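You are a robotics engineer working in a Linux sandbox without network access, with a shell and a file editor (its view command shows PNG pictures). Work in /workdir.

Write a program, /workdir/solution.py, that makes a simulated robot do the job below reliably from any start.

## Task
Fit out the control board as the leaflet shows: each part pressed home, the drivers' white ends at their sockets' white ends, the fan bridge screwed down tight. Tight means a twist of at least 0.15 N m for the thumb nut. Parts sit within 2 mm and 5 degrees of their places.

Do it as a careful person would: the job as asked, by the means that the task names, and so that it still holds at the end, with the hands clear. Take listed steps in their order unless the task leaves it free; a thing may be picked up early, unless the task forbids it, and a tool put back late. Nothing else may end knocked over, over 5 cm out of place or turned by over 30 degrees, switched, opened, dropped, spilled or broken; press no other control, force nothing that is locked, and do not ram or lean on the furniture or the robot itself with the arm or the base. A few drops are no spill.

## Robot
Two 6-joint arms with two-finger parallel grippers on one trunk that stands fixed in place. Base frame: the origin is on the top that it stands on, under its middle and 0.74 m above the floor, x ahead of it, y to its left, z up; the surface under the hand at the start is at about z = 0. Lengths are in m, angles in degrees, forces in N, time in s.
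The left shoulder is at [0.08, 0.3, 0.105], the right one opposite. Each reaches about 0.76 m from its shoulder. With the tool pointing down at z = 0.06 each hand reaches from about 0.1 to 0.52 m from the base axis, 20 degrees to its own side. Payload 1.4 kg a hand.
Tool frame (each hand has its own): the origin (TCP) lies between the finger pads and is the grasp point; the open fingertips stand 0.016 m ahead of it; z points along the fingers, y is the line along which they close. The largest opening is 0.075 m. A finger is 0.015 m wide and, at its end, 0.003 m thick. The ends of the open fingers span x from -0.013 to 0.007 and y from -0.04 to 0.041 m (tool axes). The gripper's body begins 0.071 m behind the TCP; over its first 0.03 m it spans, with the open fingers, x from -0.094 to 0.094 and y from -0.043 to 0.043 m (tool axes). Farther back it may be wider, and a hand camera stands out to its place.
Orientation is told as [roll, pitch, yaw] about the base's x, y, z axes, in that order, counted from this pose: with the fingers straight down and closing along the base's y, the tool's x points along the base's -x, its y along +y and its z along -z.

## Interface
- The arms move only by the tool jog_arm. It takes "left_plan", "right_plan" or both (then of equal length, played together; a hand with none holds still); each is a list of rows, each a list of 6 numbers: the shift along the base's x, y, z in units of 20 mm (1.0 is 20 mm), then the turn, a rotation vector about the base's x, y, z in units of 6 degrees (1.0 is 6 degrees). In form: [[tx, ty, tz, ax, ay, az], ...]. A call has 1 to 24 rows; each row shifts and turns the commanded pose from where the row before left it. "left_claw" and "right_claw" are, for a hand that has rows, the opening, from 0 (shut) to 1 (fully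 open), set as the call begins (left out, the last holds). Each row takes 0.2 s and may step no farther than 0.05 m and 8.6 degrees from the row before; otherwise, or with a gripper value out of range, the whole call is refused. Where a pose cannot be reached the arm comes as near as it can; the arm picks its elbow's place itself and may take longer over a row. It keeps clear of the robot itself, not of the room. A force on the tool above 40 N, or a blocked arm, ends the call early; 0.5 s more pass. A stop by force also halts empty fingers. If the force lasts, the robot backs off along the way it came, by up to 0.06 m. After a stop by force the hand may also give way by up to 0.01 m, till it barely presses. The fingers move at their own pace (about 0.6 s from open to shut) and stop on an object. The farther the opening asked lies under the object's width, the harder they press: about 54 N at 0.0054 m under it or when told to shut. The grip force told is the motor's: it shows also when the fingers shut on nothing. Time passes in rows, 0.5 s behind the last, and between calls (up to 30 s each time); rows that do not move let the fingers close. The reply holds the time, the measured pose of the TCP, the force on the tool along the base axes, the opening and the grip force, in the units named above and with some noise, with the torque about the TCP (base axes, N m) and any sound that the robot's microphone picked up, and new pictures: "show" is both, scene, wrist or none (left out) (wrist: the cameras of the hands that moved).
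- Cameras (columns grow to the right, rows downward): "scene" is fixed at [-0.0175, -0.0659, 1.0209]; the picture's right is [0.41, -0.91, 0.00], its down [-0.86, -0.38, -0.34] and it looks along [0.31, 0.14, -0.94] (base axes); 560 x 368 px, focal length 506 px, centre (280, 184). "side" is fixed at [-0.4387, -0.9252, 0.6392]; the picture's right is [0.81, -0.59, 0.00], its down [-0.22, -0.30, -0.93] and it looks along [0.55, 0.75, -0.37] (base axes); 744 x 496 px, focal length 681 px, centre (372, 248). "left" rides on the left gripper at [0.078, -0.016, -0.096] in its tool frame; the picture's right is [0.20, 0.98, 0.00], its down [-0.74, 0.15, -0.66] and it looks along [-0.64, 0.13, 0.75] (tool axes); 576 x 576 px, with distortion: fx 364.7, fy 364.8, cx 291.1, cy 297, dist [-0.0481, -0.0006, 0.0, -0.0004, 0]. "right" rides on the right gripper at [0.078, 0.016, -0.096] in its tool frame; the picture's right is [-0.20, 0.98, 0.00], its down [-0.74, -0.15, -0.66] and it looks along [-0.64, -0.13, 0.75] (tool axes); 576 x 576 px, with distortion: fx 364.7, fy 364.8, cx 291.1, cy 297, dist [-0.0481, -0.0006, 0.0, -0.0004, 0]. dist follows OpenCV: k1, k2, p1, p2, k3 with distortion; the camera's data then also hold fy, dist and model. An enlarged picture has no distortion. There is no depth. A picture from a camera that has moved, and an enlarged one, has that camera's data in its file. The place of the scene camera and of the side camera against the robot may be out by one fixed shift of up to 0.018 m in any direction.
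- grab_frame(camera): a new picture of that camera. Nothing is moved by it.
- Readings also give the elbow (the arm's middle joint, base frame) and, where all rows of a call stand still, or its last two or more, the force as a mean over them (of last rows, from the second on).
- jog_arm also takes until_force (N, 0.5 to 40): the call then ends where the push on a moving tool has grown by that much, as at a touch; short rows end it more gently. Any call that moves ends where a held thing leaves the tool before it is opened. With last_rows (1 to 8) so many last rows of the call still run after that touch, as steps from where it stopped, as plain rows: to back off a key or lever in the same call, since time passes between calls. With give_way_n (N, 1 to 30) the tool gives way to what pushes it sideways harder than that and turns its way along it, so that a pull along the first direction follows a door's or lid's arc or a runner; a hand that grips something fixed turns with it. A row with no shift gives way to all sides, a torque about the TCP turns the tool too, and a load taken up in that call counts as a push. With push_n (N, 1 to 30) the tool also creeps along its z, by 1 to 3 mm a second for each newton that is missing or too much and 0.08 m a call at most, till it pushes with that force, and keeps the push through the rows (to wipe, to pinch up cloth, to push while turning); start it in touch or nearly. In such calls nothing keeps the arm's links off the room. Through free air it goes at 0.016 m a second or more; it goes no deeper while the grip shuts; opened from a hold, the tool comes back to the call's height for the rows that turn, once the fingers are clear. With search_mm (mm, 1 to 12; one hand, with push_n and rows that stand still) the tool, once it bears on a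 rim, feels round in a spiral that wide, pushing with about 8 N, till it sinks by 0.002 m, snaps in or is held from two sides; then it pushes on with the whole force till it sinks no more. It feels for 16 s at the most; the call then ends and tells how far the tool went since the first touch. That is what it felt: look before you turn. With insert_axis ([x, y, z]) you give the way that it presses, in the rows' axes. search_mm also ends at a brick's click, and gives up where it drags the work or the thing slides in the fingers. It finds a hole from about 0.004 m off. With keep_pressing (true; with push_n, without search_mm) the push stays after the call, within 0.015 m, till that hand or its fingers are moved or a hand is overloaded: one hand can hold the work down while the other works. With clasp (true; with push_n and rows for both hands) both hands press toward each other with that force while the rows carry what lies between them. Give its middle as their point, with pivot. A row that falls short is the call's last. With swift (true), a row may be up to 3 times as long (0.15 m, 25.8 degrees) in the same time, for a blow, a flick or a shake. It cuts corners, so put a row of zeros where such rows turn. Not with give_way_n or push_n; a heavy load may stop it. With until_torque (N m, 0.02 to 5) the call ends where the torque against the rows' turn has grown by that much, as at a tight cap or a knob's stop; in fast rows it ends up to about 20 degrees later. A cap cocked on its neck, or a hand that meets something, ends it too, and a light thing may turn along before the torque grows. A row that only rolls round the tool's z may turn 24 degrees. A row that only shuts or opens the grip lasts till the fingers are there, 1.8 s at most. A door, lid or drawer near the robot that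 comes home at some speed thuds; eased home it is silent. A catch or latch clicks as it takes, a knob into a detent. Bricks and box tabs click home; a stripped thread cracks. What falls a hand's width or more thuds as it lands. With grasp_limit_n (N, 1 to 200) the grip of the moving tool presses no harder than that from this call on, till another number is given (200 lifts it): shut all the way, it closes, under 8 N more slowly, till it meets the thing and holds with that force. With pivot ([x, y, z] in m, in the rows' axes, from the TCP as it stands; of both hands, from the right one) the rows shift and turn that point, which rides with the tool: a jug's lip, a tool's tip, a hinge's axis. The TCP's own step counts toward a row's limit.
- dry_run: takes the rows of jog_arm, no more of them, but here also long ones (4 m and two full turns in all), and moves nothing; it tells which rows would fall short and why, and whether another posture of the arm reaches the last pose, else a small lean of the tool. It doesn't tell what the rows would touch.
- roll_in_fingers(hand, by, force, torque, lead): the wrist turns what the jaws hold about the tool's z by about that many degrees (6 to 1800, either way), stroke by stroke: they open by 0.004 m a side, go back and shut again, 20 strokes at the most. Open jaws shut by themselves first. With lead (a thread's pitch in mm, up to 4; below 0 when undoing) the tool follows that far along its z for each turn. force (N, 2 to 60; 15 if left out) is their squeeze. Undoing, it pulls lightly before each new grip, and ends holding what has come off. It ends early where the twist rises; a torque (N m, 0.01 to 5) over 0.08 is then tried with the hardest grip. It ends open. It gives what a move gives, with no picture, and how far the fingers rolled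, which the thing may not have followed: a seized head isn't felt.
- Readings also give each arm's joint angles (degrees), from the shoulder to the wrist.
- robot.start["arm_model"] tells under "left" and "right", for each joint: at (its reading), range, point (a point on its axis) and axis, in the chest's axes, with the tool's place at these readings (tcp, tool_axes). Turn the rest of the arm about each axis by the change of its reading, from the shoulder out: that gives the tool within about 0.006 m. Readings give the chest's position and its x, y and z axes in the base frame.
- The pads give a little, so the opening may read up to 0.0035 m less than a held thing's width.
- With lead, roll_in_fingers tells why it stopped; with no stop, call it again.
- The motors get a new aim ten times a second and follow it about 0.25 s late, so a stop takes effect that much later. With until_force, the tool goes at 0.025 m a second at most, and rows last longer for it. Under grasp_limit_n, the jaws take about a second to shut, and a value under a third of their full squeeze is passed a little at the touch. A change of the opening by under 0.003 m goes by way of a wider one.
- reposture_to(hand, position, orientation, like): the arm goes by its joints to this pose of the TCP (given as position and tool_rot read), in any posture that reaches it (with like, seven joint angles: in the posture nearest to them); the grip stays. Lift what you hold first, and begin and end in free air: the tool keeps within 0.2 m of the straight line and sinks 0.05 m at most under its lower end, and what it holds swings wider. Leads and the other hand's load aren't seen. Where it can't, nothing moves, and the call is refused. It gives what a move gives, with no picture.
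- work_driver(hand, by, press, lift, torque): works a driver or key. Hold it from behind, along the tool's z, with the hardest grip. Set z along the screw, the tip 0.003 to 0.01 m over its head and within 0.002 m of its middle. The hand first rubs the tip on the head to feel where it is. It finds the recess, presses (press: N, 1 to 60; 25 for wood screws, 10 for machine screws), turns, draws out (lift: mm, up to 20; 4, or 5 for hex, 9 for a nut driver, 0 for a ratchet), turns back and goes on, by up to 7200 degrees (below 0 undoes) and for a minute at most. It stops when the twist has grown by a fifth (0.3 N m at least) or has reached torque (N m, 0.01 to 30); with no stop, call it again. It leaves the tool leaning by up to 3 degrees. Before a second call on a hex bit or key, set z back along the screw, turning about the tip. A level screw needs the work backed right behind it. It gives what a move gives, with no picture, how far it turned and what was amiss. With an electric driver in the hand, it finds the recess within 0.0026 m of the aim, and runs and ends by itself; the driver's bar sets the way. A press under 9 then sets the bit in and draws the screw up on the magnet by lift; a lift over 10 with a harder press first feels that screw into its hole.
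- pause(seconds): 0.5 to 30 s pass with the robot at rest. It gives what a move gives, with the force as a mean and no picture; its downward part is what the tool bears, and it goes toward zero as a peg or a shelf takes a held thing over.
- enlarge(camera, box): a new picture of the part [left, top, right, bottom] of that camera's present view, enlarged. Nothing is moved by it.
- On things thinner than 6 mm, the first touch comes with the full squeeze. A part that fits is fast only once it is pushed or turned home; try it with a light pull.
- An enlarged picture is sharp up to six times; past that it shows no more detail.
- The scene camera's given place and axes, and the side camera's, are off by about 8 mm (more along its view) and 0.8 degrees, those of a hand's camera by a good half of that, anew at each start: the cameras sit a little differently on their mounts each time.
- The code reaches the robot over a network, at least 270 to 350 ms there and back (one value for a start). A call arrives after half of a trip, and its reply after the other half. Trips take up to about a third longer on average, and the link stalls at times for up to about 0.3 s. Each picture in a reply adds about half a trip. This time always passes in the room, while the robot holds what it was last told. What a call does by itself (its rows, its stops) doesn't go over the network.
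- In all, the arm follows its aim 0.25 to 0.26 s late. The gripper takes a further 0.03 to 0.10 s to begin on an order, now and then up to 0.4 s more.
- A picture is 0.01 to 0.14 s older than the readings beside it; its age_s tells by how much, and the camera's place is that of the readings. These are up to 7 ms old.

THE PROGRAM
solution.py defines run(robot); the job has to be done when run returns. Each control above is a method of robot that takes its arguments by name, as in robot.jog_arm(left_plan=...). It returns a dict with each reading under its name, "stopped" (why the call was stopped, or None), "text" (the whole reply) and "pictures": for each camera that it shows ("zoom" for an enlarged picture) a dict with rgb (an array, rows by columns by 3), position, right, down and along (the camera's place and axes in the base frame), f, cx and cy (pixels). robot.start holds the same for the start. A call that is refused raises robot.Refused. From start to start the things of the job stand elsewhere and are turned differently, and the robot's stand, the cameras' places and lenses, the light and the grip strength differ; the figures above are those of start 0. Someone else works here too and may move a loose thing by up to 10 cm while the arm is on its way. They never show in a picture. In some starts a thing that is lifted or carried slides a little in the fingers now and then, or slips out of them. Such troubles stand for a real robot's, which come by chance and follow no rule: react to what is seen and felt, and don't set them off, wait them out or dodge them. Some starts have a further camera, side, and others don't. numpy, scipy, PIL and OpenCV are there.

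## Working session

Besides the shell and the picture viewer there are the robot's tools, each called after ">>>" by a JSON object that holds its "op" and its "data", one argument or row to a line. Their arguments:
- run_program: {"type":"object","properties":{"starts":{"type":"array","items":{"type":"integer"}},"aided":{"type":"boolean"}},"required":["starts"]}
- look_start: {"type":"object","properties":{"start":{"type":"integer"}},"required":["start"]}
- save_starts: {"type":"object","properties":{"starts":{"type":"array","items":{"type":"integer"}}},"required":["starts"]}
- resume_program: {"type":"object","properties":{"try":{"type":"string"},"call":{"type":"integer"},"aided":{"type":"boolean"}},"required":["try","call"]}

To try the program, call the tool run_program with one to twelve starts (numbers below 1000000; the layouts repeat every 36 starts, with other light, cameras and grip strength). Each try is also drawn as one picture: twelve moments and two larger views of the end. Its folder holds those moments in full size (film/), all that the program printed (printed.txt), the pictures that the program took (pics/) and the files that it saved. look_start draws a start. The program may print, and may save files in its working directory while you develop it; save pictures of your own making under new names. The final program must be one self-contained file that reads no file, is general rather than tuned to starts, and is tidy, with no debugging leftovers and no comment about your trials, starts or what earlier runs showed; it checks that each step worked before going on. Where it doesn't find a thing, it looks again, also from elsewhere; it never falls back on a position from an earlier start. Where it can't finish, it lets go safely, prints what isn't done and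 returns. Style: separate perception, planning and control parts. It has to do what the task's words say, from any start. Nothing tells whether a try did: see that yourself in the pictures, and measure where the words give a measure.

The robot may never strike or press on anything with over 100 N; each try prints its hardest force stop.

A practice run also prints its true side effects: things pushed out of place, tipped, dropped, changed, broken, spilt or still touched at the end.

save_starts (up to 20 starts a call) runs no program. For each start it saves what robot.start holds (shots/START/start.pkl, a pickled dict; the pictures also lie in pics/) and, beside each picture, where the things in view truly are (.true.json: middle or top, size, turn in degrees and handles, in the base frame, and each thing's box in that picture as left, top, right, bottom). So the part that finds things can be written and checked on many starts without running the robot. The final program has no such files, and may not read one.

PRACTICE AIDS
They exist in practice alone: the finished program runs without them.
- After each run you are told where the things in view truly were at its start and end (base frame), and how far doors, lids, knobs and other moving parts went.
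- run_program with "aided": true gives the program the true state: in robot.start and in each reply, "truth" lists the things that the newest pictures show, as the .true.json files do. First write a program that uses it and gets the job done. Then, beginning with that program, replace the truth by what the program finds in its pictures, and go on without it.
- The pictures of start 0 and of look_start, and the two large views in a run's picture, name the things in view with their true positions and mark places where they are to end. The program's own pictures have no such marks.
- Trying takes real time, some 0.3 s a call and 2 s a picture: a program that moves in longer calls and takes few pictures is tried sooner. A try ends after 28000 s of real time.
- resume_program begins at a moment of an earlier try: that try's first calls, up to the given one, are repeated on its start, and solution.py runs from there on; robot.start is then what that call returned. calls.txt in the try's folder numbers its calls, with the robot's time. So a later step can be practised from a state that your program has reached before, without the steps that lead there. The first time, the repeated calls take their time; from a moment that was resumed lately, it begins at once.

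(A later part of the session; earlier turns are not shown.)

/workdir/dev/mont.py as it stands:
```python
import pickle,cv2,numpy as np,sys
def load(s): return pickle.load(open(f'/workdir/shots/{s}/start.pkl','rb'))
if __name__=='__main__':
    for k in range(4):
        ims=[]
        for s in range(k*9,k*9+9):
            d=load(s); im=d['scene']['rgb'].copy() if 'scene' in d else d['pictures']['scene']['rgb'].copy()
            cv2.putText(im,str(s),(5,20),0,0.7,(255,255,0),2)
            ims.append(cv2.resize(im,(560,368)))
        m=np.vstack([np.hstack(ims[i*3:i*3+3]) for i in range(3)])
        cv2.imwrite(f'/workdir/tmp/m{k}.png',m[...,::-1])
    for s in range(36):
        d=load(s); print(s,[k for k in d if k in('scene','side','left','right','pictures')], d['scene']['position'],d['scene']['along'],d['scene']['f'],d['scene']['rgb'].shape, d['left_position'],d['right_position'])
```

```bash
cd /workdir; cat src/20_models.py src/30_fit.py
```

```text
# ======================================================================================
# Models of the things
# ======================================================================================
# A part's frame has its origin in the plane on which it sits when home, z up, -y to the front.
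# The board's frame has its origin on the printed face, x to the right and y to the back.

MATERIALS = {  # colour, rank of brightness
    "ground": ((100, 103, 110), 2), "black": ((45, 45, 47), 1), "slot": ((12, 12, 12), -1),
    "white": ((225, 225, 218), 4), "metal": ((185, 187, 190), 3), "brass": ((170, 130, 45), 2),
    "blue": ((30, 75, 175), 2), "gold": ((200, 135, 30), 2), "sky": ((40, 125, 205), 2),
    "red": ((210, 35, 35), 2), "yellow": ((230, 170, 25), 3), "green": ((60, 150, 75), 3),
    "orange": ((230, 110, 30), 3), "pcb": ((25, 105, 55), 2), "tan": ((200, 150, 90), 3),
    "pink": ((232, 150, 165), 3),
}
MATERIAL_INDEX = {name: i for i, name in enumerate(MATERIALS)}
HUES = unit(np.array([colour for colour, _ in MATERIALS.values()], float))
SHADE_RANK = np.array([rank for _, rank in MATERIALS.values()])

BOARD_HEIGHT = 15.6
DRIVER_X, PLUG_X, FUSE_X, RELAY_X, POST_X = (-45, -15, 15, 45), (-68, -36), (-3, 30), 66, (-76, 76)
BACK_ROW, FRONT_ROW = 30, -28
POST_TOP, STUD_TOP, PLATE = 31, 43, 4


def blade(middle, width, length, bevel=1.0):
    half = width / 2
    side = [(half, 0), (half, bevel - length), (half - 0.8 * bevel, -length)]
    return [(middle + u, v) for u, v in side] + [(middle - u, v) for u, v in side[::-1]]


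def lettering(lines, level, width):
    """Strokes of print along polylines."""
    strokes = []
    for line in lines:
        for a, b in zip(np.array(line[:-1]), np.array(line[1:])):
            aside = unit(b - a)[::-1] * [width / 2, -width / 2]
            strokes.append(marking([a - aside, b - aside, b + aside, a + aside], 2, level, 1, "black", fine=True))
    return strokes


def driver_solids(colour):
    solids = [block(0, 0, 15.2, 20.4, 0, 2.45, "black"), block(0, 0, 15.2, 20.4, 2.45, 4.05, colour),
              block(0, -8.05, 15.2, 4.3, 4.05, 9, "white", radius=0.3), block(0, 2.3, 14, 14.6, 4.05, 7, colour)]
    solids += [block((k - 2.5) * 2.55, 2.3, 1.25, 14.6, 7, 17, colour, fine=0 < k < 5) for k in range(6)]
    return solids + [block(x, (k - 3.5) * 2.54, 0.75, 0.75, -6, 0, "brass", fine=0 < k < 7)
                     for x in (-6.35, 6.35) for k in range(8)]


def plug_solids():
    solids = [block(0, 0, 17.1, 11.9, 0, 15, "green", radius=0.5)]
    solids += [Solid(blade(x, width, 7.9), 1, -3.45, 3.45, "green") for x, width in ((-3.66, 6.5), (4.38, 4.5))]
    for x in (-3.8, 3.8):
        solids += [marking(rectangle(x, 1, 4.55, 5.1), 2, 15, 1, "black"),
                   Solid(circle(x, 9.05, 4.3), 1, -5.95, -6.45, "metal"),
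                   marking(rectangle(x, 9.05, 4.1, 0.8), 1, -6.45, -1, "black", fine=True)]
    return solids


def relay_solids():
    two = np.array([(-4.55, 2.4), (-4.1, 3.0), (-3.3, 3.0), (-2.85, 2.3), (-4.6, 0.25), (-2.45, 0.25)])
    nought = circle(-1.0, -2.65, 2.0, 8, 22.5) * [0.92, 1.5] + [-0.1, 1.32]
    text = [two + [0, 1.05], two + [0, -4.3], np.r_[nought, nought[:1]],
            [(-0.4, 1.05), (-0.4, 4.3), (-2.0, 1.95), (0.35, 1.95)], [(2.1, 4.35), (3.35, 1.1), (4.6, 4.35)],
            [(2.1, -4.3), (3.35, -1.0), (4.6, -4.3)], [(2.6, -3.2), (4.1, -3.2)]]
    return ([block(0, 0, 22.6, 15.2, 0, 25.1, "yellow", radius=0.9)] + lettering(text, 25.2, 0.6)
            + [Solid(blade(0, 6.4, 9, 1.2), 0, x - 0.4, x + 0.4, "metal") for x in (-8, 2.4, 7.4)])


def fuse_solids(colour):
    solids = [block(0, 0, 18.55, 4.2, 0, 10.3, colour, radius=0.4), block(0, 0, 19.1, 4.9, 10.3, 12.4, colour, radius=0.4)]
    return solids + [Solid(blade(x, 5.3, 6.5), 1, -0.35, 0.35, "metal") for x in (-4.65, 4.65)]


def nut_solids():
    return [Solid(circle(0, 0, 11.2, 24), 2, 0, 10.8, "metal"), Solid(circle(0, 0, 22.2, 32), 2, 10.8, 21.2, "metal"),
            marking(circle(0, 0, 20.4, 32), 2, 22, 1, "white"), marking(circle(0, 0, 5.7), 2, 22.03, 1, "black")]


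def bridge_solids():
    solids = [block(0, 0, 172, 44.2, 0, PLATE + 0.2, "orange", radius=0.5)]
    for side in (-1, 1):
        x = 24 * side
        solids += [marking(circle(76 * side, 0, 6.6), 2, PLATE + 0.2, 1, "black"), block(x, 0, 39.7, 39.7, PLATE, 14, "black"),
                   marking(circle(x, 0, 17.1, 24), 2, 14, 1, "white")]
        solids += [marking(circle(x + a, b, 4.5, 12), 2, 14.3, 1, "metal", fine=True) for a in (-16, 16) for b in (-16, 16)]
    return solids


def board_solids():
    def socket(x, y, width, depth, height, material, holes, inside="slot"):
        return [block(x, y, width, depth, 0, height, material)] + [
            marking(rectangle(x + at, y, *size), 2, height, 1, inside, fine=True) for at, *size in holes]

    solids = [block(0, 3, 180, 114.6, -1.6, 0, "pcb"), block(0, 3, 196, 124, -BOARD_HEIGHT, 6 - BOARD_HEIGHT, "pcb", radius=2)]
    for x in DRIVER_X:
        solids += socket(x, BACK_ROW, 18.9, 24, 8.5, "black", [(-6.35, 3.1, 20.85), (6.35, 3.1, 20.85)])
        solids += [block(x, BACK_ROW - 13.27, 18.9, 2.55, 0, 8.45, "white"), Solid(circle(x, 54, 6.35), 2, 0, 7.5, "metal", radius=0.4)]
    for x in PLUG_X:
        solids += socket(x, FRONT_ROW, 18.9, 12.9, 10, "green", [(-3.66, 8.6, 9.1), (4.44, 6.6, 9.1)], "pcb")
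    for x in FUSE_X:
        solids += socket(x, FRONT_ROW, 21.3, 7.3, 10, "black", [(-4.65, 7.7, 3.3), (4.65, 7.7, 3.3)])
    solids += socket(RELAY_X, FRONT_ROW, 24.1, 16.9, 11, "black", [(x, 3.3, 8.9) for x in (-8, 2.4, 7.4)])
    for x in POST_X:
        solids += [Solid(circle(x, BACK_ROW, 10, 6, 30), 2, 0, POST_TOP, "brass"),
                   Solid(circle(x, BACK_ROW, 5.05), 2, POST_TOP, STUD_TOP - 1.1, "metal"),
                   marking(circle(x, BACK_ROW, 3.1), 2, STUD_TOP, 1, "white"), marking(circle(np.sign(x) * 94.1, 3, 6), 2, -8, 1, "metal")]
        solids += [marking(circle(np.sign(x) * 85, y, 5), 2, 1.6, 1, "metal") for y in (-49, 55)]
    for first, count in ((-80, 11), (32, 9)):
        for k, y in itertools.product(range(count), (0, -9)):
            solids += [block(first + 6 * k, y, 3.4, 1.7, 0, 0.63, "metal", fine=True),
                       marking(rectangle(first + 6 * k, y, 2.14, 1.7), 2, 0.63, 1, "tan" if y and k % 2 == 0 else "black", fine=True)]
    return solids + [block(0, -3, 14, 14, 0, 1.3, "black"), block(0, -3, 17, 12.2, 0, 0.6, "metal"),
                     block(0, -3, 12.2, 17, 0, 0.6, "metal"), block(18.1, -3, 10.3, 4, 0, 2.9, "metal", radius=1)]


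BOARD = Shape(board_solids())


# ======================================================================================
# Perception: pictures and fitting shapes to them
# ======================================================================================

class View:
    """An undistorted picture and the pose of the camera that took it."""

    def __init__(self, picture, camera=None, balance=(1.0, 1.0, 1.0)):
        self.rgb = picture["rgb"].astype(np.float32) * np.float32(balance)
        self.f, self.centre = float(picture["f"]), np.array([picture["cx"], picture["cy"]], float) - 0.5
        self.camera = camera_pose(picture) if camera is None else camera
        self.size = np.array(self.rgb.shape[1::-1])
        self._blurred = {}

    def blurred(self, sigma):
        if sigma not in self._blurred:
            self._blurred[sigma] = cv2.GaussianBlur(self.rgb, (0, 0), sigma)
        return self._blurred[sigma]

    def pixels(self, points):
        local = apply(inv(self.camera), points)
        return self.centre + self.f * local[..., :2] / np.maximum(local[..., 2:], 1.0)

    def depth(self, point):
        return float(apply(inv(self.camera), point)[2])

    def slopes(self, pixels):
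        return (pixels - self.centre) / self.f

    def rays(self, pixels):
        slopes = self.slopes(np.asarray(pixels, float))
        return np.concatenate([slopes, np.ones_like(slopes[..., :1])], -1) @ self.camera[:3, :3].T

    def on_level(self, pixels, height):
        rays = self.rays(pixels)
        return self.camera[:3, 3] + rays * (height - self.camera[2, 3]) / np.minimum(rays[..., 2:], -1e-3)

    def contains(self, pixels, margin=0.0):
        return np.all((pixels >= margin) & (pixels <= self.size - 1 - margin), axis=-1)

    def hidden(self, pixels, depths, blockers):
        """Which pixels show one of the blockers (shape, pose) in front of these depths."""
        out = np.zeros(len(pixels), bool)
        for shape, where in blockers:
            out |= shape.cast(inv(self.camera) @ where, self.slopes(pixels))[1] < depths
        return out


def camera_pose(picture):
    axes = np.column_stack([picture[k] for k in ("right", "down", "along")])
    return pose(np.array(picture["position"]) * 1000, Rotation.from_matrix(axes).as_matrix())


def sample(image, pixels):
    pixels = pixels.astype(np.float32)
    return cv2.remap(image, pixels[..., 0], pixels[..., 1], cv2.INTER_LINEAR, borderMode=cv2.BORDER_REPLICATE)


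class Outline:
    """Points on the edges of a shape that a view shows, and the materials on either side."""

    def __init__(self, view, shape, where, spacing, blockers=(), coarse=False):
        in_camera = inv(view.camera) @ where
        eye = inv(in_camera)[:3, 3]
        facing = (shape.face_normals @ eye > shape.face_offsets)[shape.edge_faces]
        shown = np.where(shape.smooth, facing[:, 0] != facing[:, 1], facing.any(1))
        shown = np.where(shape.decal, facing[:, 1], shown) & ~(shape.fine & coarse)
        ends = view.pixels(apply(where, shape.ends))
        shown &= (ends.max(1) > 0).all(1) & (ends.min(1) < view.size).all(1)
        along = ends[:, 1] - ends[:, 0]
        wanted = np.minimum(np.linalg.norm(along, axis=1), 2000) * shown / spacing
        counts = np.diff(np.floor(np.r_[0, np.cumsum(wanted)] + 0.5)).astype(int)
        edge = np.repeat(np.arange(len(counts)), counts)
        share = (np.arange(len(edge)) - np.repeat(np.cumsum(counts) - counts, counts) + 0.5) / counts[edge]
        points = shape.edge_points(edge, share, eye)
        pixels = view.pixels(apply(where, points))
        inside = view.contains(pixels, 3)
        edge, share, points, pixels = edge[inside], share[inside], points[inside], pixels[inside]
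        depths = apply(in_camera, points)[:, 2]
        normals = unit(along[edge][:, ::-1] * [1, -1])
        aside = normals * (0.5 + 0.5 * shape.radius[edge] * view.f / depths)[:, None]
        face, depth = shape.cast(in_camera, view.slopes(np.concatenate([pixels - aside, pixels + aside])))
        face, depth = face.reshape(2, -1), depth.reshape(2, -1)
        own = (face // shape.faces_each == shape.edge_faces[edge, 0] // shape.faces_each) & (face >= 0)
        keep = own.any(0) & (own | (depth > depths - 0.6)).all(0)
        materials = np.where(face >= 0, shape.face_materials[face], 0)
        parallel = np.sum(shape.face_normals[face[0]] * shape.face_normals[face[1]], axis=1) > 0.9
        keep &= ~((materials[0] == materials[1]) & parallel)
        keep[keep] = ~view.hidden(pixels[keep], depths[keep] - 0.5, blockers)
        self.edge, self.share, self.points = edge[keep], share[keep], points[keep]
        self.pixels, self.normals, self.materials = pixels[keep], normals[keep], materials[:, keep]

    def __len__(self):
        return len(self.edge)

    def responses(self, view, span, step):
        """How much the picture looks like each edge at offsets across it, and its plain slope."""
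        offsets = np.arange(-span - 3, span + 4) * step
        spots = self.pixels[:, None] + self.normals[:, None] * offsets[:, None]
        along = (self.normals[:, ::-1] * [1, -1])[:, None] * 1.5 * step
        image = view.blurred(0.7 * step)
        colour = (sample(image, spots - along) + sample(image, spots) + sample(image, spots + along)) / 3
        slope = (colour[:, 4:-2] - colour[:, 2:-4])
        mean = (colour[:, :-6] + colour[:, 6:] + colour[:, 3:-3]) / 3
        level = np.linalg.norm(mean, axis=2) + 60
        hue = unit(mean + 4)
        shade = np.sum(slope * hue, axis=2)
        tint = slope - shade[..., None] * hue
        before, after = self.materials
        order = np.sign(SHADE_RANK[after] - SHADE_RANK[before]) * (np.abs(SHADE_RANK[after] - SHADE_RANK[before]) > 1)
        change = HUES[after] - HUES[before]
        change = unit(change) * (np.linalg.norm(change, axis=1, keepdims=True) > 0.12)
        shade = np.where(order[:, None] == 0, np.abs(shade), np.maximum(shade * order[:, None], -0.25 * shade * order[:, None]))
        tinted = np.einsum("pok,pk->po", tint, change)
        tinted = np.where(change.any(1)[:, None], tinted, 0.5 * np.linalg.norm(tint, axis=2))
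        return np.maximum(shade + 2.0 * tinted, 0) / level, np.linalg.norm(slope, axis=2)

    def candidates(self, view, span, step, count=3):
        """Offsets in pixels of the likeliest edges near each point, and their strengths (0 to 1)."""
        response, slope = self.responses(view, span + 1, step)
        peaks = (slope[:, 1:-1] >= slope[:, :-2]) & (slope[:, 1:-1] > slope[:, 2:])
        strength = response[:, 1:-1] * peaks
        best = np.argsort(-strength, axis=1)[:, :count]
        left, middle, right = (np.take_along_axis(slope, best + k, 1) for k in range(3))
        offsets = best - span + np.clip(0.5 * (right - left) / np.maximum(2 * middle - left - right, 1e-6), -0.5, 0.5)
        strength = np.take_along_axis(strength, best, 1) ** 2
        return offsets * step, strength / (strength + 0.07 ** 2)

    def jacobian(self, view, where):
        """Pixels across each edge per mm of shift and per degree of turn of the shape."""
        lever = self.points @ where[:3, :3].T
        local = apply(inv(view.camera), lever + where[:3, 3])
        sideways = np.sum(self.normals * local[:, :2], axis=1) / local[:, 2]
        gradient = (np.c_[self.normals, -sideways] * view.f / local[:, 2:]) @ view.camera[:3, :3].T
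        return np.c_[gradient, np.radians(np.cross(lever, gradient))]


@dataclass
class Fit:
    """A fitted pose, its information matrix, and how well the picture bears it out."""
    pose: np.ndarray
    information: np.ndarray
    support: float = 0.0
    evidence: float = 0.0
    points: int = 0

    def spread(self):
        return np.sqrt(np.diag(np.linalg.inv(self.information)))


def belief(shift, turn):
    """Information matrix of a pose that is known to within so many mm and degrees."""
    return np.diag(np.r_[np.broadcast_to(shift, 3), np.broadcast_to(turn, 3)] ** -2.0)


def fit_shape(view, shape, start, prior, reach=1.5, blockers=(), expected=None, quick=False):
    """Moves a shape from its start pose till its edges lie on the picture's, up to `reach` mm away."""
    expected = start if expected is None else expected
    scale = view.f / max(view.depth(apply(start, shape.centre)), 60.0)
    ranges = [max(reach * scale, 3.0)]
    while ranges[-1] > 4.0:
        ranges.append(ranges[-1] / (2.5 if quick else 2.0))
    where, information = start, prior
    for search in ranges + ([] if quick else [2.5]):
        step = max(1, int(round(search / 7)))
        outline = Outline(view, shape, where, 7.0 if quick or step > 1 else 4.0, blockers, coarse=search > 1.2 * scale)
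        if len(outline) < 12:
            return Fit(where, prior)
        offsets, strengths = outline.candidates(view, int(np.ceil(search / step)), step)
        J = outline.jacobian(view, where)
        bias, move = difference(expected, where), np.zeros(6)
        for width in np.maximum(search * np.array([0.6, 0.45, 0.35, 0.25, 0.2]), 0.6):
            misses = offsets - (J @ move)[:, None]
            weights = strengths * np.exp(-0.5 * (misses / width) ** 2)
            total = weights.sum(1)
            target = (weights * offsets).sum(1) / (total + 1e-9)
            weight = total / (total + 0.25) / (4 * width) ** 2
            information = J.T @ (J * weight[:, None]) + prior
            move = np.linalg.solve(information, J.T @ (weight * target) + prior @ bias)
        where = nudged(where, move)
    misses = offsets - (J @ move)[:, None]
    found = (strengths * np.exp(-0.5 * (misses / 1.2) ** 2)).max(1)
    contrast = outline.materials[0] != outline.materials[1]
    length = (7.0 if quick else 4.0) / scale
    evidence = length * np.sum(found - np.where(contrast, 0.45, 0.2))
    return Fit(where, information, float(found[contrast].mean()) if contrast.any() else 0.0, evidence, len(outline))


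def likeness(rgb, material):
    """How much each colour looks like the material, whatever its shading (0 to 1)."""
    colour = np.float32(MATERIALS[material][0])
    tint, wanted = rgb - rgb.mean(-1, keepdims=True), colour - colour.mean()
    strength = np.linalg.norm(tint, axis=-1)
    off_hue = np.degrees(np.arccos(np.clip(tint @ unit(wanted) / (strength + 1e-3), -1, 1)))
    saturation = strength / (np.linalg.norm(rgb, axis=-1) + 25) / (np.linalg.norm(wanted) / np.linalg.norm(colour))
    return np.clip((24 - off_hue) / 10, 0, 1) * np.clip((saturation - 0.35) / 0.2, 0, 1)


def covered(view, shape, where, spacing):
    """Pixels on a grid that the shape covers, their materials and their depths."""
    corners = view.pixels(apply(where, shape.corners))
    lo, hi = np.maximum(corners.min(0), 0), np.minimum(corners.max(0), view.size - 1)
    grid = np.stack(np.meshgrid(*(np.arange(np.ceil(a / spacing), b / spacing) for a, b in zip(lo, hi))), -1)
    grid = grid.reshape(-1, 2) * spacing
    face, depth = shape.cast(inv(view.camera) @ where, view.slopes(grid))
    return grid[face >= 0], shape.face_materials[face[face >= 0]], depth[face >= 0]


def colour_evidence(view, kind, where, blockers=()):
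    """Area in mm2 of the picture whose colour speaks for the part being there, less that against."""
    if kind.colour is None:
        return 0.0
    scale = view.f / view.depth(apply(where, kind.shape.centre))
    pixels, materials, depths = covered(view, kind.shape, where, 0.6 * scale)
    seen = ~view.hidden(pixels, depths, blockers)
    if not seen.any():
        return 0.0
    alike = likeness(sample(view.blurred(0.7), pixels[None, seen])[0], kind.colour)
    body = materials[seen] == MATERIAL_INDEX[kind.colour]
    return 0.36 * float(np.sum(np.where(body, 1.3 * alike - 0.3, 0.3 - 0.8 * alike)))


def search_part(view, kind, centre, rotations, radius, blockers=(), keep=8):
    """Slides the part, in each rotation, over the picture round a point; the best poses first."""
    depth = view.depth(centre)
    zoom = min(2.0 * depth / view.f, 1.0)
    slide, half = int(radius * zoom * view.f / depth), int((radius + kind.shape.reach * 1.2 + 3) * zoom * view.f / depth)
    corner = view.pixels(centre) - half / zoom
    grid = np.stack(np.meshgrid(*2 * [np.arange(2 * half + 1)]), -1) / zoom + corner
    image = sample(view.blurred(round(max(0.45 / zoom, 0.5), 1)), grid)
    usable = view.contains(grid)
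    usable &= ~view.hidden(grid.reshape(-1, 2), depth + 10, blockers).reshape(usable.shape)
    level = np.linalg.norm(cv2.blur(image, (5, 5)), axis=2) + 60
    dx, dy = (cv2.Sobel(image, cv2.CV_32F, a, 1 - a) / 4 for a in (1, 0))
    angles = np.radians(np.arange(8) * 22.5)
    slopes = np.array([np.linalg.norm(dx * np.cos(a) + dy * np.sin(a), axis=2) / level for a in angles], np.float32)
    slopes = np.maximum(slopes - 0.7 * np.roll(slopes, 4, axis=0), 0) ** 2
    maps = [cv2.GaussianBlur(cv2.dilate(s / (s + 0.1 ** 2), np.ones((2, 2))), (0, 0), 0.8) - 0.3 for s in slopes]
    alike = likeness(image, kind.colour) if kind.colour else np.full(usable.shape, 0.25)
    maps = np.array(maps + [1.3 * alike - 0.3, 0.3 - 0.8 * alike], np.float32) * usable
    windows = sliding_window_view(maps, (2 * slide + 1, 2 * slide + 1), axis=(1, 2))
    found, pitch = [], 1.5 * view.f / depth
    for rotation in rotations:
        where = pose(centre - rotation @ kind.shape.centre, rotation)
        outline = Outline(view, kind.shape, where, pitch, coarse=True)
        inner, materials, _ = covered(view, kind.shape, where, pitch)
        direction = np.round(np.degrees(np.arctan2(outline.normals[:, 1], outline.normals[:, 0])) / 22.5).astype(int) % 8
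        layer = np.r_[direction, np.where(materials == MATERIAL_INDEX.get(kind.colour), 8, 9)]
        weights = np.r_[np.where(outline.materials[0] == outline.materials[1], 0.8, 1.5), np.full(len(inner), 2.25 * COLOUR_WEIGHT)]
        spots = np.round((np.concatenate([outline.pixels, inner]) - corner) * zoom).astype(int) - slide
        spots = np.clip(spots, 0, windows.shape[1] - 1)
        score = np.tensordot(np.float32(weights), windows[layer, spots[:, 1], spots[:, 0]], 1)
        row, column = np.unravel_index(score.argmax(), score.shape)
        shift = view.camera[:3, :2] @ (np.array([column, row]) - slide) / zoom * depth / view.f
        found.append((float(score.max()), shifted(where, shift)))
    found.sort(key=lambda item: -item[0])
    best = []
    for _, where in found:
        if len(best) < keep and all(pose_gap(where, other)[1] > 25 for other in best):
            best.append(where)
    return best


COLOUR_WEIGHT = 0.3
```

```bash
cd /workdir; cat dev/env.py dev/truth.py dev/t6.py dev/t1.py; cat dev/t9.py | head -80
```

```text
import sys,pickle,time,glob
sys.path.insert(0,'/workdir/dev')
for f in sorted(glob.glob('/workdir/src/*.py')): exec(compile(open(f).read(),f,'exec'))
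from util import pics
from types import SimpleNamespace as NS
def draw(view,shape,T,im=None,col=(0,255,255),blockers=()):
    im=np.clip(view.rgb[...,::-1],0,255).astype(np.uint8).copy() if im is None else im
    o=Outline(view,shape,T,3,blockers)
    for p in o.pixels: im[int(round(p[1])),int(round(p[0]))]=col
    return im
def tile(ims,c,out,sc=1):
    h=max(i.shape[0] for i in ims); w=max(i.shape[1] for i in ims); r=(len(ims)+c-1)//c
    m=np.zeros((r*h,c*w,3),np.uint8)
    for k,i in enumerate(ims): m[k//c*h:k//c*h+i.shape[0],k%c*w:k%c*w+i.shape[1]]=i
    cv2.imwrite(out,cv2.resize(m,None,fx=sc,fy=sc,interpolation=cv2.INTER_AREA))
import json,glob,numpy as np
def things(s):
    out=[]
    for f in glob.glob(f'/workdir/shots/{s}/pics/*.true.json'):
        for t in json.load(open(f))['things']:
            if not any(o['name']==t['name'] and o['centre']==t['centre'] for o in out): out.append(t)
    return out
if __name__=='__main__':
    import collections
    allt=collections.defaultdict(list)
    for s in range(36):
        T=things(s)
        c=collections.Counter(t['name'] for t in T)
        print(s, sum(c[k] for k in ['stepper driver','terminal plug','blade fuse','plug-in relay','thumb nut','fan bridge']), [(t['name'][:9],t['centre'],t['yaw'],t['tilt'],t['foot_top_z']) for t in T if t['name'] in ('stepper driver','terminal plug','plug-in relay','thumb nut','fan bridge','blade fuse') and (t['tilt'] not in ((0,) if t['name']!='blade fuse' else (87,)) or t['foot_top_z'][0]>0.001 and t['name']!='stepper driver')])
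        for t in T: allt[t['name']].append(t['centre']+[t['yaw'],t['tilt']])
    for k,v in allt.items():
        v=np.array(v); print(k,len(v),v.min(0),v.max(0))
    im=np.full((800,1400,3),255,np.uint8)
    import cv2
    col={'stepper driver':(255,0,0),'terminal plug':(0,160,0),'blade fuse':(0,0,255),'plug-in relay':(0,200,255),'thumb nut':(100,100,100),'fan bridge':(0,100,255),'parts stand':(0,0,0),'antistatic pad':(255,0,255)}
    P=lambda x,y:(int(700-y*1300),int(780-x*1300))
    for k in col:
        for v in allt[k]:
            cv2.circle(im,P(*v[:2]),5,col[k],-1)
            if k=='fan bridge':
                d=np.array([np.cos(np.radians(v[3])),np.sin(np.radians(v[3]))])*0.086
                cv2.line(im,P(*(np.array(v[:2])+d)),P(*(np.array(v[:2])-d)),col[k],1)
    for x in np.arange(0,0.61,0.1): cv2.line(im,P(x,-.5),P(x,.5),(200,200,200)); cv2.putText(im,f'{x:.1f}',P(x,.52),0,.5,(0,0,0))
    for y in np.arange(-.5,0.51,0.1): cv2.line(im,P(0,y),P(.6,y),(200,200,200)); cv2.putText(im,f'{y:.1f}',P(0,y),0,.5,(0,0,0))
    cv2.circle(im,P(.06,.3),20,(0,0,0));cv2.circle(im,P(.06,-.3),20,(0,0,0))
    cv2.imwrite('/workdir/tmp/a.png',im)
exec(open('/workdir/dev/env.py').read())
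from scipy.optimize import least_squares
np.set_printoptions(precision=2,suppress=True,linewidth=190)
from mont import load
def data(run):
    L=pickle.load(open(f'/workdir/runs/{run}/log.pkl','rb')); st=L[0][2]
    C=pickle.load(open(f'/workdir/tmp/cal_{run}.pkl','rb')); out={}
    for h in('left','right'):
        kin=Kinematics(st['arm_model'][h],np.array(st['chest position']))
        tool=lambda s: pose(np.array(s[h+'_position'])*1000,Rotation.from_euler('xyz',s[h+'_tool_rot'],degrees=True).as_matrix()@np.diag([-1.,1,-1]))
        M=[inv(tool(s))@cam for n,(T,I,sup,cam,s) in C.items() if n.startswith(h)]
        mount=nudged(M[0],np.median([difference(m,M[0]) for m in M],0))
        rows=[]; prev=None
        for n,(T,I,sup,cam,s) in C.items():
            if not n.startswith(h): continue
            q=kin.joints(cam@inv(mount))
            if sup>.68 and prev is not None: rows.append((q,inv(cam)@T,np.sign(q-prev),n,s))
            prev=q
        out[h]=(kin,mount,rows)
    return out
def torques(kin,q):
    P,A,T=kin.chain(q)
    masses=[((P[1]+P[2])/2,1.4,2),((P[2]+P[3])/2,1.0,3),(P[4],.4,4),(P[5],.35,5),(apply(T,[-35,0,-85]),.7,6)]
    return np.array([sum(A[j]@np.cross(c-P[j],[0,0,-9.81*m])/1000 for c,m,k in masses if j<k) for j in range(6)])
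def fit(D,terms,verbose=True):
    n={'off':6,'mount':6,'sag':6,'gsign':6,'msign':6,'base':6,'gain':6,'len':3}
    sig={'off':3,'mount':[3,3,3,.5,.5,.5],'sag':2,'gsign':1,'msign':1,'base':[2,2,2,.3,.3,.01],'gain':2,'len':2}
    def unpack(x,k):
        i=3+k*sum(n[t] for t in terms); d={t:np.zeros(n[t]) for t in n}
        for t in terms: d[t]=x[i:i+n[t]]; i+=n[t]
        return d
    pre={h:[torques(D[h][0],r[0]) for r in D[h][2]] for h in D}
    def res(x,raw=False):
        B=pose([x[0],x[1],15.6],rot(EZ*x[2])); out=[]; pri=[]
        for k,h in enumerate(D):
            kin,mount,rows=D[h]; d=unpack(x,k)
            for (q,m,sg,_,_),tau in zip(rows,pre[h]):
                qq=q+d['off']+d['sag']*tau+d['gsign']*np.tanh(tau/.03)+d['msign']*sg+d['gain']*(q-[0,20,90,40,90,0])/100
                T=kin.forward(qq); Bs=pose(kin.base)
                T=nudged(Bs,d['base'])@inv(Bs)@T
                out.append(difference(T@nudged(mount,d['mount'])@m,B))
            pri+=[d[t]/np.array(sig[t]) for t in terms]
        out=np.array(out)
        return out if raw else np.r_[(out/[1,1,1,.25,.25,.25]).ravel(),np.concatenate(pri)]
    x0=np.r_[340,0,-90,np.zeros(len(D)*sum(n[t] for t in terms))]
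    x=x0.copy(); N=6*sum(len(D[h][2]) for h in D)
    for it in range(6):
        r0=res(x)
        if it in(0,2): J=np.array([(res(x+1e-3*e)-r0)/1e-3 for e in np.eye(len(x))]).T
        w=np.ones(len(r0)); 
        if it>1: w[:N]=np.repeat(1/(1+(r0[:N].reshape(-1,6)**2).mean(1)/2),6)
        x=x-np.linalg.solve(J.T@(J*w[:,None]),J.T@(w*r0))
    r=NS(x=x); e=res(x,True)
    print(terms,'rms',np.sqrt((e**2).mean(0)),'med',np.median(abs(e),0),'board',r.x[:3])
    if verbose:
        for k,h in enumerate(D):
            for t in terms: print('   ',h,t,unpack(r.x,k)[t])
    return e,{h:unpack(r.x,k) for k,h in enumerate(D)},r.x[:3]
if __name__=='__main__':
  for run in ['009_start0','009_start1','009_start2']:
    D=data(run); print(run,[len(D[h][2]) for h in D])
    fit(D,['off','mount'],False); fit(D,['off','mount','sag'],False); fit(D,['off','mount','sag','gsign','msign']); fit(D,['off','mount','sag','gsign','msign','gain','base'])
exec(open('/workdir/dev/env.py').read())
from types import SimpleNamespace as NS
K={'driver':NS(shape=Shape(driver(DRIVER)),colour='blue'),'gold':NS(shape=Shape(driver(DRIVER,'gold')),colour='gold'),'plug':NS(shape=Shape(plug(PLUG)),colour='green'),'relay':NS(shape=Shape(relay(RELAY)),colour='yellow'),
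 'fuse':NS(shape=Shape(fuse(FUSE)),colour='red'),'sky':NS(shape=Shape(fuse(FUSE,'sky')),colour='sky'),'nut':NS(shape=Shape(nut(NUT)),colour=None),'bridge':NS(shape=Shape(bridge(BRIDGE)),colour='orange')}
UPS=[EZ,-EZ,EX,-EX,EY,-EY]
res={}
for run in['005_start0','005_start5','005_start10','005_start3','005_start7','008_start1']:
    for n,p in pics(run).items():
        base=n.rstrip('0123456789_')
        if base not in K: continue
        v=View(p); c=np.array(p['truth']['centre'])*1000; t=time.time(); best=None
        for kn in {'driver':['driver','gold'],'fuse':['fuse','sky']}.get(base,[base]):
            k=K[kn]
            if k.colour and likeness(v.rgb,k.colour).sum()<3000: continue
            ups=[EZ] if base in('nut','bridge') else UPS
            rots=[rot(EZ*y)@rot_between(u,EZ) for u in ups for y in range(0,360 if base!='nut' else 1,15 if base!='bridge' else 5)]
            for T in search_part(v,k,c,rots,22,keep=6):
                f=fit_shape(v,k.shape,T,belief(10,8),reach=2.0 if base!='bridge' else 6)
                sc=f.evidence+COLOUR_WEIGHT*colour_evidence(v,k,f.pose)
                if best is None or sc>best[0]: best=(sc,f,kn)
        if best is None: continue
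        sc,f,kn=best; res[run,n]=(kn,f.pose,f.support)
        print(run,n,kn,'score %.0f sup %.2f'%(sc,f.support),'dc',np.round(apply(f.pose,K[kn].shape.centre)-c,1),'up',np.round(f.pose[2,:3],2),'t %.1f'%(time.time()-t))
pickle.dump(res,open('/workdir/tmp/init.pkl','wb'))
exec(open('/workdir/dev/env.py').read())
np.set_printoptions(precision=2,suppress=True,linewidth=190)
C=pickle.load(open('tmp/calib.pkl','rb'))
# sections: z, back, front, inner, thickness
F0=np.array([(16,-7,5,0,1.8),(14.5,-9,5.5,0,2.5),(3,-18,6,0,3.8),(-8,-28,6.5,.6,6),(-27,-45,7,2,12),(-50,-80,7,3,19)],float)
def hand(gap,F):
    S=[]
    for sg in(-1,1):
        sec=lambda z,b,f,i,t:[(b,sg*(gap/2+i)),(f,sg*(gap/2+i)),(f,sg*(gap/2+t)),(b,sg*(gap/2+t))]
        S+=[Solid(sec(*a),2,a[0],b[0],'black',ending=sec(*b)) for a,b in zip(F[:-1],F[1:])]
    return Shape(S)
items=[];groups={}
for run,cal,sel in(('006_start0','009_start0',lambda n:n[:4] in('left','righ') or n[:2]=='d_'),('009_start0','009_start0',lambda n:n[0] in 'lr' and int(n[-1])%3==0),('009_start1','009_start1',lambda n:n[0] in 'lr' and int(n[-1])%2==0),('009_start2','009_start2',lambda n:n[0]=='l' and int(n[-1])%3==0),('008_start1','009_start1',lambda n:n[:5] in('stand','bridg'))):
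    for n,p in pics(run).items():
        if not sel(n): continue
        h=p['cam']; _,mount,par=C[cal][h]
        g=groups.setdefault((cal,h),len(groups))
        items.append((View(p,nudged(mount,par['mount'])),p['state'][h+'_finger_gap']*1000,g,run+n))
F=F0.copy(); G=np.zeros((len(groups),6)); sig=np.array([[.01,1,1,.01,1],[1,1,1,.01,1],[3,2,1,.3,1],[3,2,1,1,2],[.01,4,2,2,3],[.01,8,2,2,5]]).ravel(); n=F.size
for rng in(12,9,6,4,3,3):
    D=[];cache={}
    for v,gap,g,_ in items:
        key=round(gap)
        if key not in cache: cache[key]=[hand(gap,F)]+[hand(gap,F+.01*e.reshape(F.shape)) for e in np.eye(n)]
        sh=cache[key]; T=nudged(np.eye(4),G[g]); o=Outline(v,sh[0],T,4)
        if len(o)<10: continue
        off,st=o.candidates(v,rng,1); st=st*(o.materials[0]!=o.materials[1])[:,None]; eye=apply(inv(T),v.camera[:3,3])
        Jp=np.array([np.sum((v.pixels(apply(T,a.edge_points(o.edge,o.share,eye)))-o.pixels)*o.normals,1)/0.01 for a in sh[1:]]).T
        D.append((off,st,np.c_[Jp,o.jacobian(v,T)],np.r_[0:n,n+6*g:n+6*g+6]))
    x=np.zeros(n+G.size); pr=np.r_[sig,np.tile([.3,.3,.3,.2,.2,.2],len(G))]**-2.
    for width in np.maximum(rng*np.array([.6,.45,.35,.25,.2]),.6):
        H=np.diag(pr); b=pr*np.r_[(F0-F).ravel(),-G.ravel()]
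        for off,st,A,idx in D:
            m=off-(A@x[idx])[:,None]; w=st*np.exp(-.5*(m/width)**2); tot=w.sum(1); t=(w*off).sum(1)/(tot+1e-9); w=tot/(tot+.25)/(10*width)**2
            H[np.ix_(idx,idx)]+=A.T@(A*w[:,None]); b[idx]+=A.T@(w*t)
        x=np.linalg.solve(H,b)
    F+=x[:n].reshape(F.shape); G+=x[n:].reshape(-1,6)
print(F);print(groups);print(G)
ims=[]
for v,gap,g,nm in items:
    if nm[-3:] in('0.0','0.3','1.0') or nm[-3:] in('0_2','2_0','2_2'):
        v.rgb=255*(v.rgb/255)**.6; ims.append(draw(v,hand(gap,F),nudged(np.eye(4),G[g])))
tile(ims,3,'tmp/a.png',.8)
```

View /workdir/start0/pics/000_scene.png

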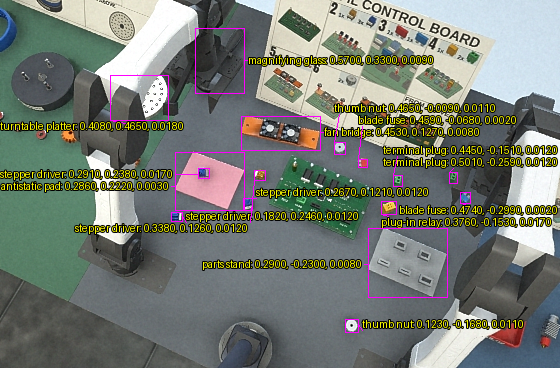

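```bash
cd /workdir; cat solution.py | head -150; cat dev/t5.py; ls shots/0 shots/0/pics
```

```text
import numpy as np, cv2, pickle, time, os
from scipy.spatial.transform import Rotation as Rot
R0=np.diag([-1.,1,-1])
def Rof(rpy): return Rot.from_euler('xyz',rpy,degrees=True).as_matrix()@R0
class P:
    def __init__(s,robot):
        s.r=robot; s.last=robot.start; s.log=[('start',{},robot.start)]; s.n=0
        s.cmd={h:(np.array(robot.start[h+'_position']),Rof(robot.start[h+'_tool_rot'])) for h in('left','right')}
    def call(s,name,**k):
        t=time.time(); r=getattr(s.r,name)(**k); s.log.append((name,k,r))
        if 'left_position' in r: s.last=r
        r['wall']=time.time()-t
        return r
    def pose(s,h): return np.array(s.last[h+'_position']),Rof(s.last[h+'_tool_rot'])
    def rel(s,h,d,rv=(0,0,0),n=None,still=0,**k):
        d=np.array(d,float); rv=np.array(rv,float)
        if n is None: n=int(max(1,np.ceil(np.linalg.norm(d)/0.03),np.ceil(np.linalg.norm(rv)/8)))
        row=list(d/n/0.02)+list(rv/n/6)
        rows=[row]*n+[[0.]*6]*still
        while rows:
            r=s.call('jog_arm',**{h+'_plan':rows[:24]},**k); rows=rows[24:]
        p,R=s.cmd[h]; s.cmd[h]=(p+d,Rot.from_rotvec(rv,degrees=True).as_matrix()@R)
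        return r
    def goto(s,h,p,R,**k):
        p0,R0_=s.cmd[h]
        return s.rel(h,np.array(p)-p0,Rot.from_matrix(R@R0_.T).as_rotvec(degrees=True),**k)
    def show(s,h,tag=''):
        p,R=s.pose(h); pc,Rc=s.cmd[h]; l=s.last
        print(tag,'t',l['clock'],'p',p,'err',np.round((p-pc)*1000,1),np.round(Rot.from_matrix(R@Rc.T).as_rotvec(degrees=True),1),'F',l[h+'_contact_force'],'gap',l[h+'_finger_gap'],l['stopped'],'wall %.1f'%l.get('wall',0))
    def pic(s,cam,name,box=None):
        r=s.call('grab_frame',camera=cam) if box is None else s.call('enlarge',camera=cam,box=[int(b) for b in box])
        p=list(r['pictures'].values())[0]; p['name']=name; p['cam']=cam; p['state']={k:v for k,v in s.last.items() if k not in('pictures','text')}
        cv2.imwrite(name+'.png',p['rgb'][...,::-1]); return p
    def zoom(s,cam,name,X,half,pic):
        v=np.array(X)-pic['position']; x,y,z=[v@pic[k] for k in('right','down','along')]
        u,w=pic['cx']+pic['f']*x/z,pic['cy']+pic['f']*y/z; hh=half/z*pic['f']
        H,W=pic['rgb'].shape[:2]
        u=np.clip(u,hh,W-hh); w=np.clip(w,hh,H-hh)
        return s.pic(cam,name,[u-hh,w-hh,u+hh,w+hh])
    def save(s): pickle.dump(s.log,open('log.pkl','wb'))

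class Kin:
    """Closed-form joints of one arm."""
    def __init__(self, model, chest):
        keep=[0,1,3,4,5,6]
        self.at=np.array(model['at'])[keep]; self.range=np.array(model['range'])[keep]
        self.pts=np.array(model['point'])[keep]+chest; ax=np.array(model['axis'])[keep]; self.axes=ax/np.linalg.norm(ax,axis=1)[:,None]
        self.tcp=np.array(model['tcp'])+chest
        self.R=Rot.from_matrix(np.array(model['tool_axes']).T).as_matrix()
        P,A=self.pts,self.axes
        wrist=P[4]+A[4]*((P[5]-P[4])@A[4])
        self.wrist=self.R.T@(wrist-self.tcp)
        self.upper=np.linalg.norm(P[2]-P[1]); self.fore=np.linalg.norm(P[3]-P[2]); self.hand=np.linalg.norm(wrist-P[3])
        self.shoulder=np.linalg.norm((P[1]-P[0])[:2])
        raw=self._angles(self.tcp,self.R)
        side=np.array([-np.sin(raw[0]),np.cos(raw[0]),0])
        self.sign=np.sign([A[0][2],A[1]@side,A[2]@side,A[3]@side,A[4]@np.cross(side,[0,0,1]),A[5]@self.R[:,2]])
        self.zero=self.at-self.sign*np.degrees(raw)
    def _angles(self,p,R):
        w=p+R@self.wrist-[self.pts[0][0],self.pts[0][1],self.pts[1][2]]
        az=np.arctan2(w[1],w[0]); out=np.array([np.cos(az),np.sin(az),0]); side=np.array([-out[1],out[0],0])
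        z=R[:,2]; lean=np.arcsin(np.clip(z@side,-1,1)); dip=np.arctan2(-z[2],z@out)
        if dip<-np.pi/2: dip+=2*np.pi
        r=w@out-self.shoulder-self.hand*np.cos(dip); h=w[2]+self.hand*np.sin(dip)
        c=(r*r+h*h-self.upper**2-self.fore**2)/(2*self.upper*self.fore)
        if abs(c)>1: return None
        el=np.arccos(c); sh=-np.arctan2(h,r)-np.arctan2(self.fore*np.sin(el),self.upper+self.fore*c)
        u=out*np.sin(dip)+np.array([0,0,np.cos(dip)])
        roll=np.arctan2(u@R[:,1],-u@R[:,0])
        return np.array([az,sh,el,dip-sh-el,lean,roll])
    def ik(self,p,R):
        a=self._angles(np.asarray(p,float),R)
        return None if a is None else self.zero+self.sign*np.degrees(a)
    def margin(self,p,R):
        q=self.ik(p,R)
        return -99 if q is None else min((q-self.range[:,0]).min(),(self.range[:,1]-q).min())
    def fk(self,q):
        p,R=self.tcp.copy(),self.R.copy()
        for i in range(5,-1,-1):
            M=Rot.from_rotvec(self.axes[i]*np.radians(q[i]-self.at[i])).as_matrix()
            p=M@(p-self.pts[i])+self.pts[i]; R=M@R
        return p,R

def setup(robot):
    s=P(robot); s.kin={h:Kin(robot.start['arm_model'][h],np.array(robot.start['chest position'])) for h in('left','right')}
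    return s
def travel(s,h,p,R,zsafe=0.10,**k):
    """dev mover: joint-interpolated path with lifted middle"""
    kin=s.kin[h]; p0,Rc=s.cmd[h]
    way=[(p0,Rc)]
    if np.linalg.norm((np.array(p)-p0)[:2])>0.06 and (p0[2]<zsafe or p[2]<zsafe):
        way+=[(np.r_[p0[:2],max(zsafe,p0[2])],Rc),(np.r_[p[:2],max(zsafe,p[2])],R)]
    way.append((np.array(p,float),R))
    rows=[]; pc,Rcur=p0,Rc
    for (a,Ra),(b,Rb) in zip(way[:-1],way[1:]):
        qa,qb=kin.ik(a,Ra),kin.ik(b,Rb)
        n=int(max(1,np.ceil(np.linalg.norm(b-a)/0.04)))
        while True:
            seq=[(a+(b-a)*t,kin.fk(qa+(qb-qa)*t)[1] if t<1 else Rb) for t in np.linspace(0,1,n+1)[1:]]
            Rs=[Ra]+[x[1] for x in seq]
            if max(Rot.from_matrix(y@x.T).magnitude() for x,y in zip(Rs[:-1],Rs[1:]))<np.radians(8.3): break
            n+=1
        for pp,RR in seq:
            rows.append(list((pp-pc)/0.02)+list(Rot.from_matrix(RR@Rcur.T).as_rotvec(degrees=True)/6)); pc,Rcur=pp,RR
    rows.append([0.]*6)
    while rows:
        r=s.call('jog_arm',**{h+'_plan':[[float(v) for v in r] for r in rows[:24]]},**k); rows=rows[24:]
        if r['stopped']: print('STOP',r['stopped'])
    s.cmd[h]=(np.array(p,float),R)
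    return r
CAM={'left':(np.array([0.078,-0.016,-0.096]),np.array([[0.20,0.98,0],[-0.74,0.15,-0.66],[-0.64,0.13,0.75]])),
     'right':(np.array([0.078,0.016,-0.096]),np.array([[-0.20,0.98,0],[-0.74,-0.15,-0.66],[-0.64,-0.13,0.75]]))}
def wristcam(s,h):
    p,R=s.pose(h); c,A=CAM[h]
    return dict(position=p+R@c,right=R@A[0],down=R@A[1],along=R@A[2],f=364.7,cx=291.1,cy=297.,rgb=np.zeros((576,576)))
def jrows(s,h,qs,**k):
    kin=s.kin[h]; pc,Rc=s.cmd[h]; rows=[]
    for q in qs:
        pp,RR=kin.fk(q)
        rows.append([float(v) for v in list((pp-pc)/0.02)+list(Rot.from_matrix(RR@Rc.T).as_rotvec(degrees=True)/6)]); pc,Rc=pp,RR
    r=s.call('jog_arm',**{h+'_plan':rows},**k); s.cmd[h]=(pc,Rc); r['qcmd']=np.array(qs[-1]); r['q']=kin.ik(*s.pose(h)); r['tau']=tau(s,h)
    return r
def tau(s,h):
    kin=s.kin[h]; p,R=s.pose(h); q=kin.ik(p,R); p,R=kin.fk(q); out=[]
    F=np.array(s.last[h+'_contact_force']); T=np.array(s.last[h+'_torque'])
    for i in range(6):
        d=np.zeros(6); d[i]=0.01; p2,R2=kin.fk(q+d)
        out.append(((p2-p)@F+Rot.from_matrix(R2@R.T).as_rotvec()@T)/np.radians(0.01))
    return np.array(out)
def run(robot):
    np.set_printoptions(precision=2,suppress=True,linewidth=160,sign=' ')
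    s=setup(robot); h='left'; kin=s.kin[h]; rng=np.random.default_rng(int(robot.start['right_position'][2]*1e4))
    X=np.array([0.36,0.05,0.09]); R=Rof([0,0,0])
    travel(s,h,X,R); q0=kin.ik(X,R)
    D=np.array([.3,1.1,.7,.4,.5,.5]); C=np.array([0,.2,0,0,0,0])
    def go(tag,qs,**k):
        qb=kin.ik(*s.pose(h)); r=jrows(s,h,qs,**k); r['tag']=tag; r['before']=qb; return r
    for i in range(14):
        e=rng.choice([-1,1],6)*rng.uniform(1.5,3,6)*D
        go('rand',[q0+e]*3)
    for n in(1,2,3):
      for i in range(8):
        q=kin.ik(*s.pose(h)); step=rng.uniform(.1,.6,6)*np.where(abs(q-q0)>.5,np.sign(q0-q),rng.choice([-1,1],6))
        r=go('pulse%d'%n,[q+step+np.sign(step)*D-C]*n+[q+step-C]); r['step']=step
        print(n,step,r['q']-q-step)
    # contact tests on bare table
    X=np.array([0.2,-0.0,0.05]); travel(s,h,X,R,left_claw=0.)
    s.show(h,'above')
    def mark(tag,r): print(tag,[l for l in r['text'].split('\n') if not l.startswith(('left_','right_','chest','clock'))]); s.show(h,tag)
    def lift(tag):
exec(open('/workdir/dev/env.py').read())
B0=pose([340,0,15.6],rot(EZ*-90)); kind=NS(shape=BOARD,colour=None)
for run in sys.argv[1:]:
    out={}
    for n,p in pics(run).items():
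        v=View(p); t=time.time(); c=apply(B0,BOARD.centre); fits=[]
        for dz in(0,14):
            for y in(-5,0,5):
                for T in search_part(v,kind,c+[0,0,dz],[rot(EZ*y)@B0[:3,:3]],35,keep=1):
                    fits.append(fit_shape(v,BOARD,T,belief(20,5),reach=7,quick=True))
        f=max(fits,key=lambda f:f.evidence); f=fit_shape(v,BOARD,f.pose,belief(20,5),reach=2)
        print(run,n,np.round(difference(f.pose,B0),1),'sup %.2f'%f.support,np.round([g.evidence for g in fits]),'%.1f'%(time.time()-t),flush=True)
        out[n]=(f.pose,f.information,f.support,v.camera,p['state'])
    pickle.dump(out,open(f'/workdir/tmp/cal_{run}.pkl','wb'))
shots/0:
pics
start.pkl

shots/0/pics:
000_left.json
000_left.png
000_left.true.json
000_right.json
000_right.png
000_right.true.json
000_scene.json
000_scene.png
000_scene.true.json
000_side.json
000_side.png
000_side.true.json
```

```bash
cd /workdir; cat dev/util.py dev/tile.py; ls runs/008_start1 runs/006_start0 | tr '\n' ' '; python3 dev/tile.py tmp/a.png 3 0.9 runs/008_start1/stand*.png runs/009_start0/left_0.png 2>&1 | tail -1; ls runs/009_start0 | tr '\n' ' '
```

```text
import pickle,numpy as np,cv2,sys
sys.path.insert(0,'/workdir/dev')
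from probe_lib import Rof,Rot,R0
np.set_printoptions(precision=3,suppress=True,linewidth=170)
def pics(run):
    out={}
    for n,k,r in pickle.load(open(f'/workdir/runs/{run}/log.pkl','rb')):
        for p in r.get('pictures',{}).values():
            if 'name' in p: out[p['name']]=p
    return out
def proj(p,X):
    v=X-p['position']; z=v@p['along']
    return np.stack([p['cx']+p['f']*(v@p['right'])/z,p['cy']+p['f']*(v@p['down'])/z],-1)
def rect(p,O,ex,ey,xr,yr,ppm,step=10,gamma=1):
    xs=np.arange(xr[0],xr[1],1/ppm); ys=np.arange(yr[1],yr[0],-1/ppm)
    X=O+(xs[None,:,None]*ex+ys[:,None,None]*ey)/1000
    uv=proj(p,X).astype(np.float32)
    im=cv2.remap(p['rgb'],uv[...,0],uv[...,1],cv2.INTER_LINEAR)[...,::-1]
    im=(255*(im/255.)**gamma).astype(np.uint8).copy()
    grid(im,xr,yr,ppm,step); return im
def grid(im,xr,yr,ppm,step):
    o=im.copy()
    for x in np.arange(np.ceil(xr[0]/step)*step,xr[1],step):
        u=int(round((x-xr[0])*ppm)); cv2.line(o,(u,0),(u,im.shape[0]),(0,255,255),1); cv2.putText(im,'%g'%x,(u+2,10),0,.35,(0,0,255))
    for y in np.arange(np.ceil(yr[0]/step)*step,yr[1],step):
        v=int(round((yr[1]-y)*ppm)); cv2.line(o,(0,v),(im.shape[1],v),(0,255,255),1); cv2.putText(im,'%g'%y,(2,v-2),0,.35,(0,0,255))
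    im[:]=cv2.addWeighted(im,.7,o,.3,0)
import cv2,sys,numpy as np
# tile.py out cols scale files...
out=sys.argv[1]; c=int(sys.argv[2]); sc=float(sys.argv[3]); fs=sys.argv[4:]
ims=[cv2.imread(f) for f in fs]
ims=[cv2.resize(i,None,fx=sc,fy=sc,interpolation=cv2.INTER_CUBIC if sc>1 else cv2.INTER_AREA) for i in ims]
h=max(i.shape[0] for i in ims); w=max(i.shape[1] for i in ims)
r=(len(ims)+c-1)//c
m=np.zeros((r*h,c*w,3),np.uint8)
for k,i in enumerate(ims):
    cv2.putText(i,fs[k].split('/')[-1][:-4],(3,14),0,0.5,(0,255,255),1)
    m[k//c*h:k//c*h+i.shape[0],k%c*w:k%c*w+i.shape[1]]=i
cv2.imwrite(out,m)
runs/006_start0: calls.txt d_joint60.png d_joint61.png d_joint62.png d_joint63.png d_joint64.png d_joint65.png d_none0.png d_none2.png d_none4.png film film.png gn0.png gn1.png gn2.png gn3.png gn4.png gs0.png gs1.png gs2.png gs3.png gs4.png gw0.png gw1.png gw2.png gw3.png gw4.png left0.0.png left0.3.png left1.0.png log.pkl pics printed.txt right0.0.png right0.3.png right1.0.png solution.py  runs/008_start1: bridge0_0.png bridge0_1.png bridge0_2.png bridge0_3.png bridge0_4.png calls.txt film film.png gn0.png gn1.png gn2.png gn3.png gn4.png gw0.png gw1.png gw2.png gw3.png gw4.png log.pkl nut10_0.png nut10_1.png nut10_2.png nut10_3.png nut10_4.png nut11_0.png nut11_1.png nut11_2.png nut11_3.png nut11_4.png pics printed.txt solution.py stand12_0.png stand12_1.png stand12_2.png stand12_3.png stand12_4.png 
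calls.txt film film.png left0.png left1.png left10.png left11.png left12.png left13.png left14.png left15.png left16.png left17.png left18.png left19.png left2.png left20.png left21.png left22.png left23.png left24.png left25.png left26.png left27.png left28.png left29.png left3.png left4.png left5.png left6.png left7.png left8.png left9.png log.pkl pics printed.txt right0.png right1.png right10.png right11.png right12.png right13.png right14.png right15.png right16.png right17.png right18.png right19.png right2.png right20.png right21.png right22.png right23.png right24.png right25.png right26.png right27.png right28.png right29.png right3.png right4.png right5.png right6.png right7.png right8.png right9.png sceneb.png solution.py 
```

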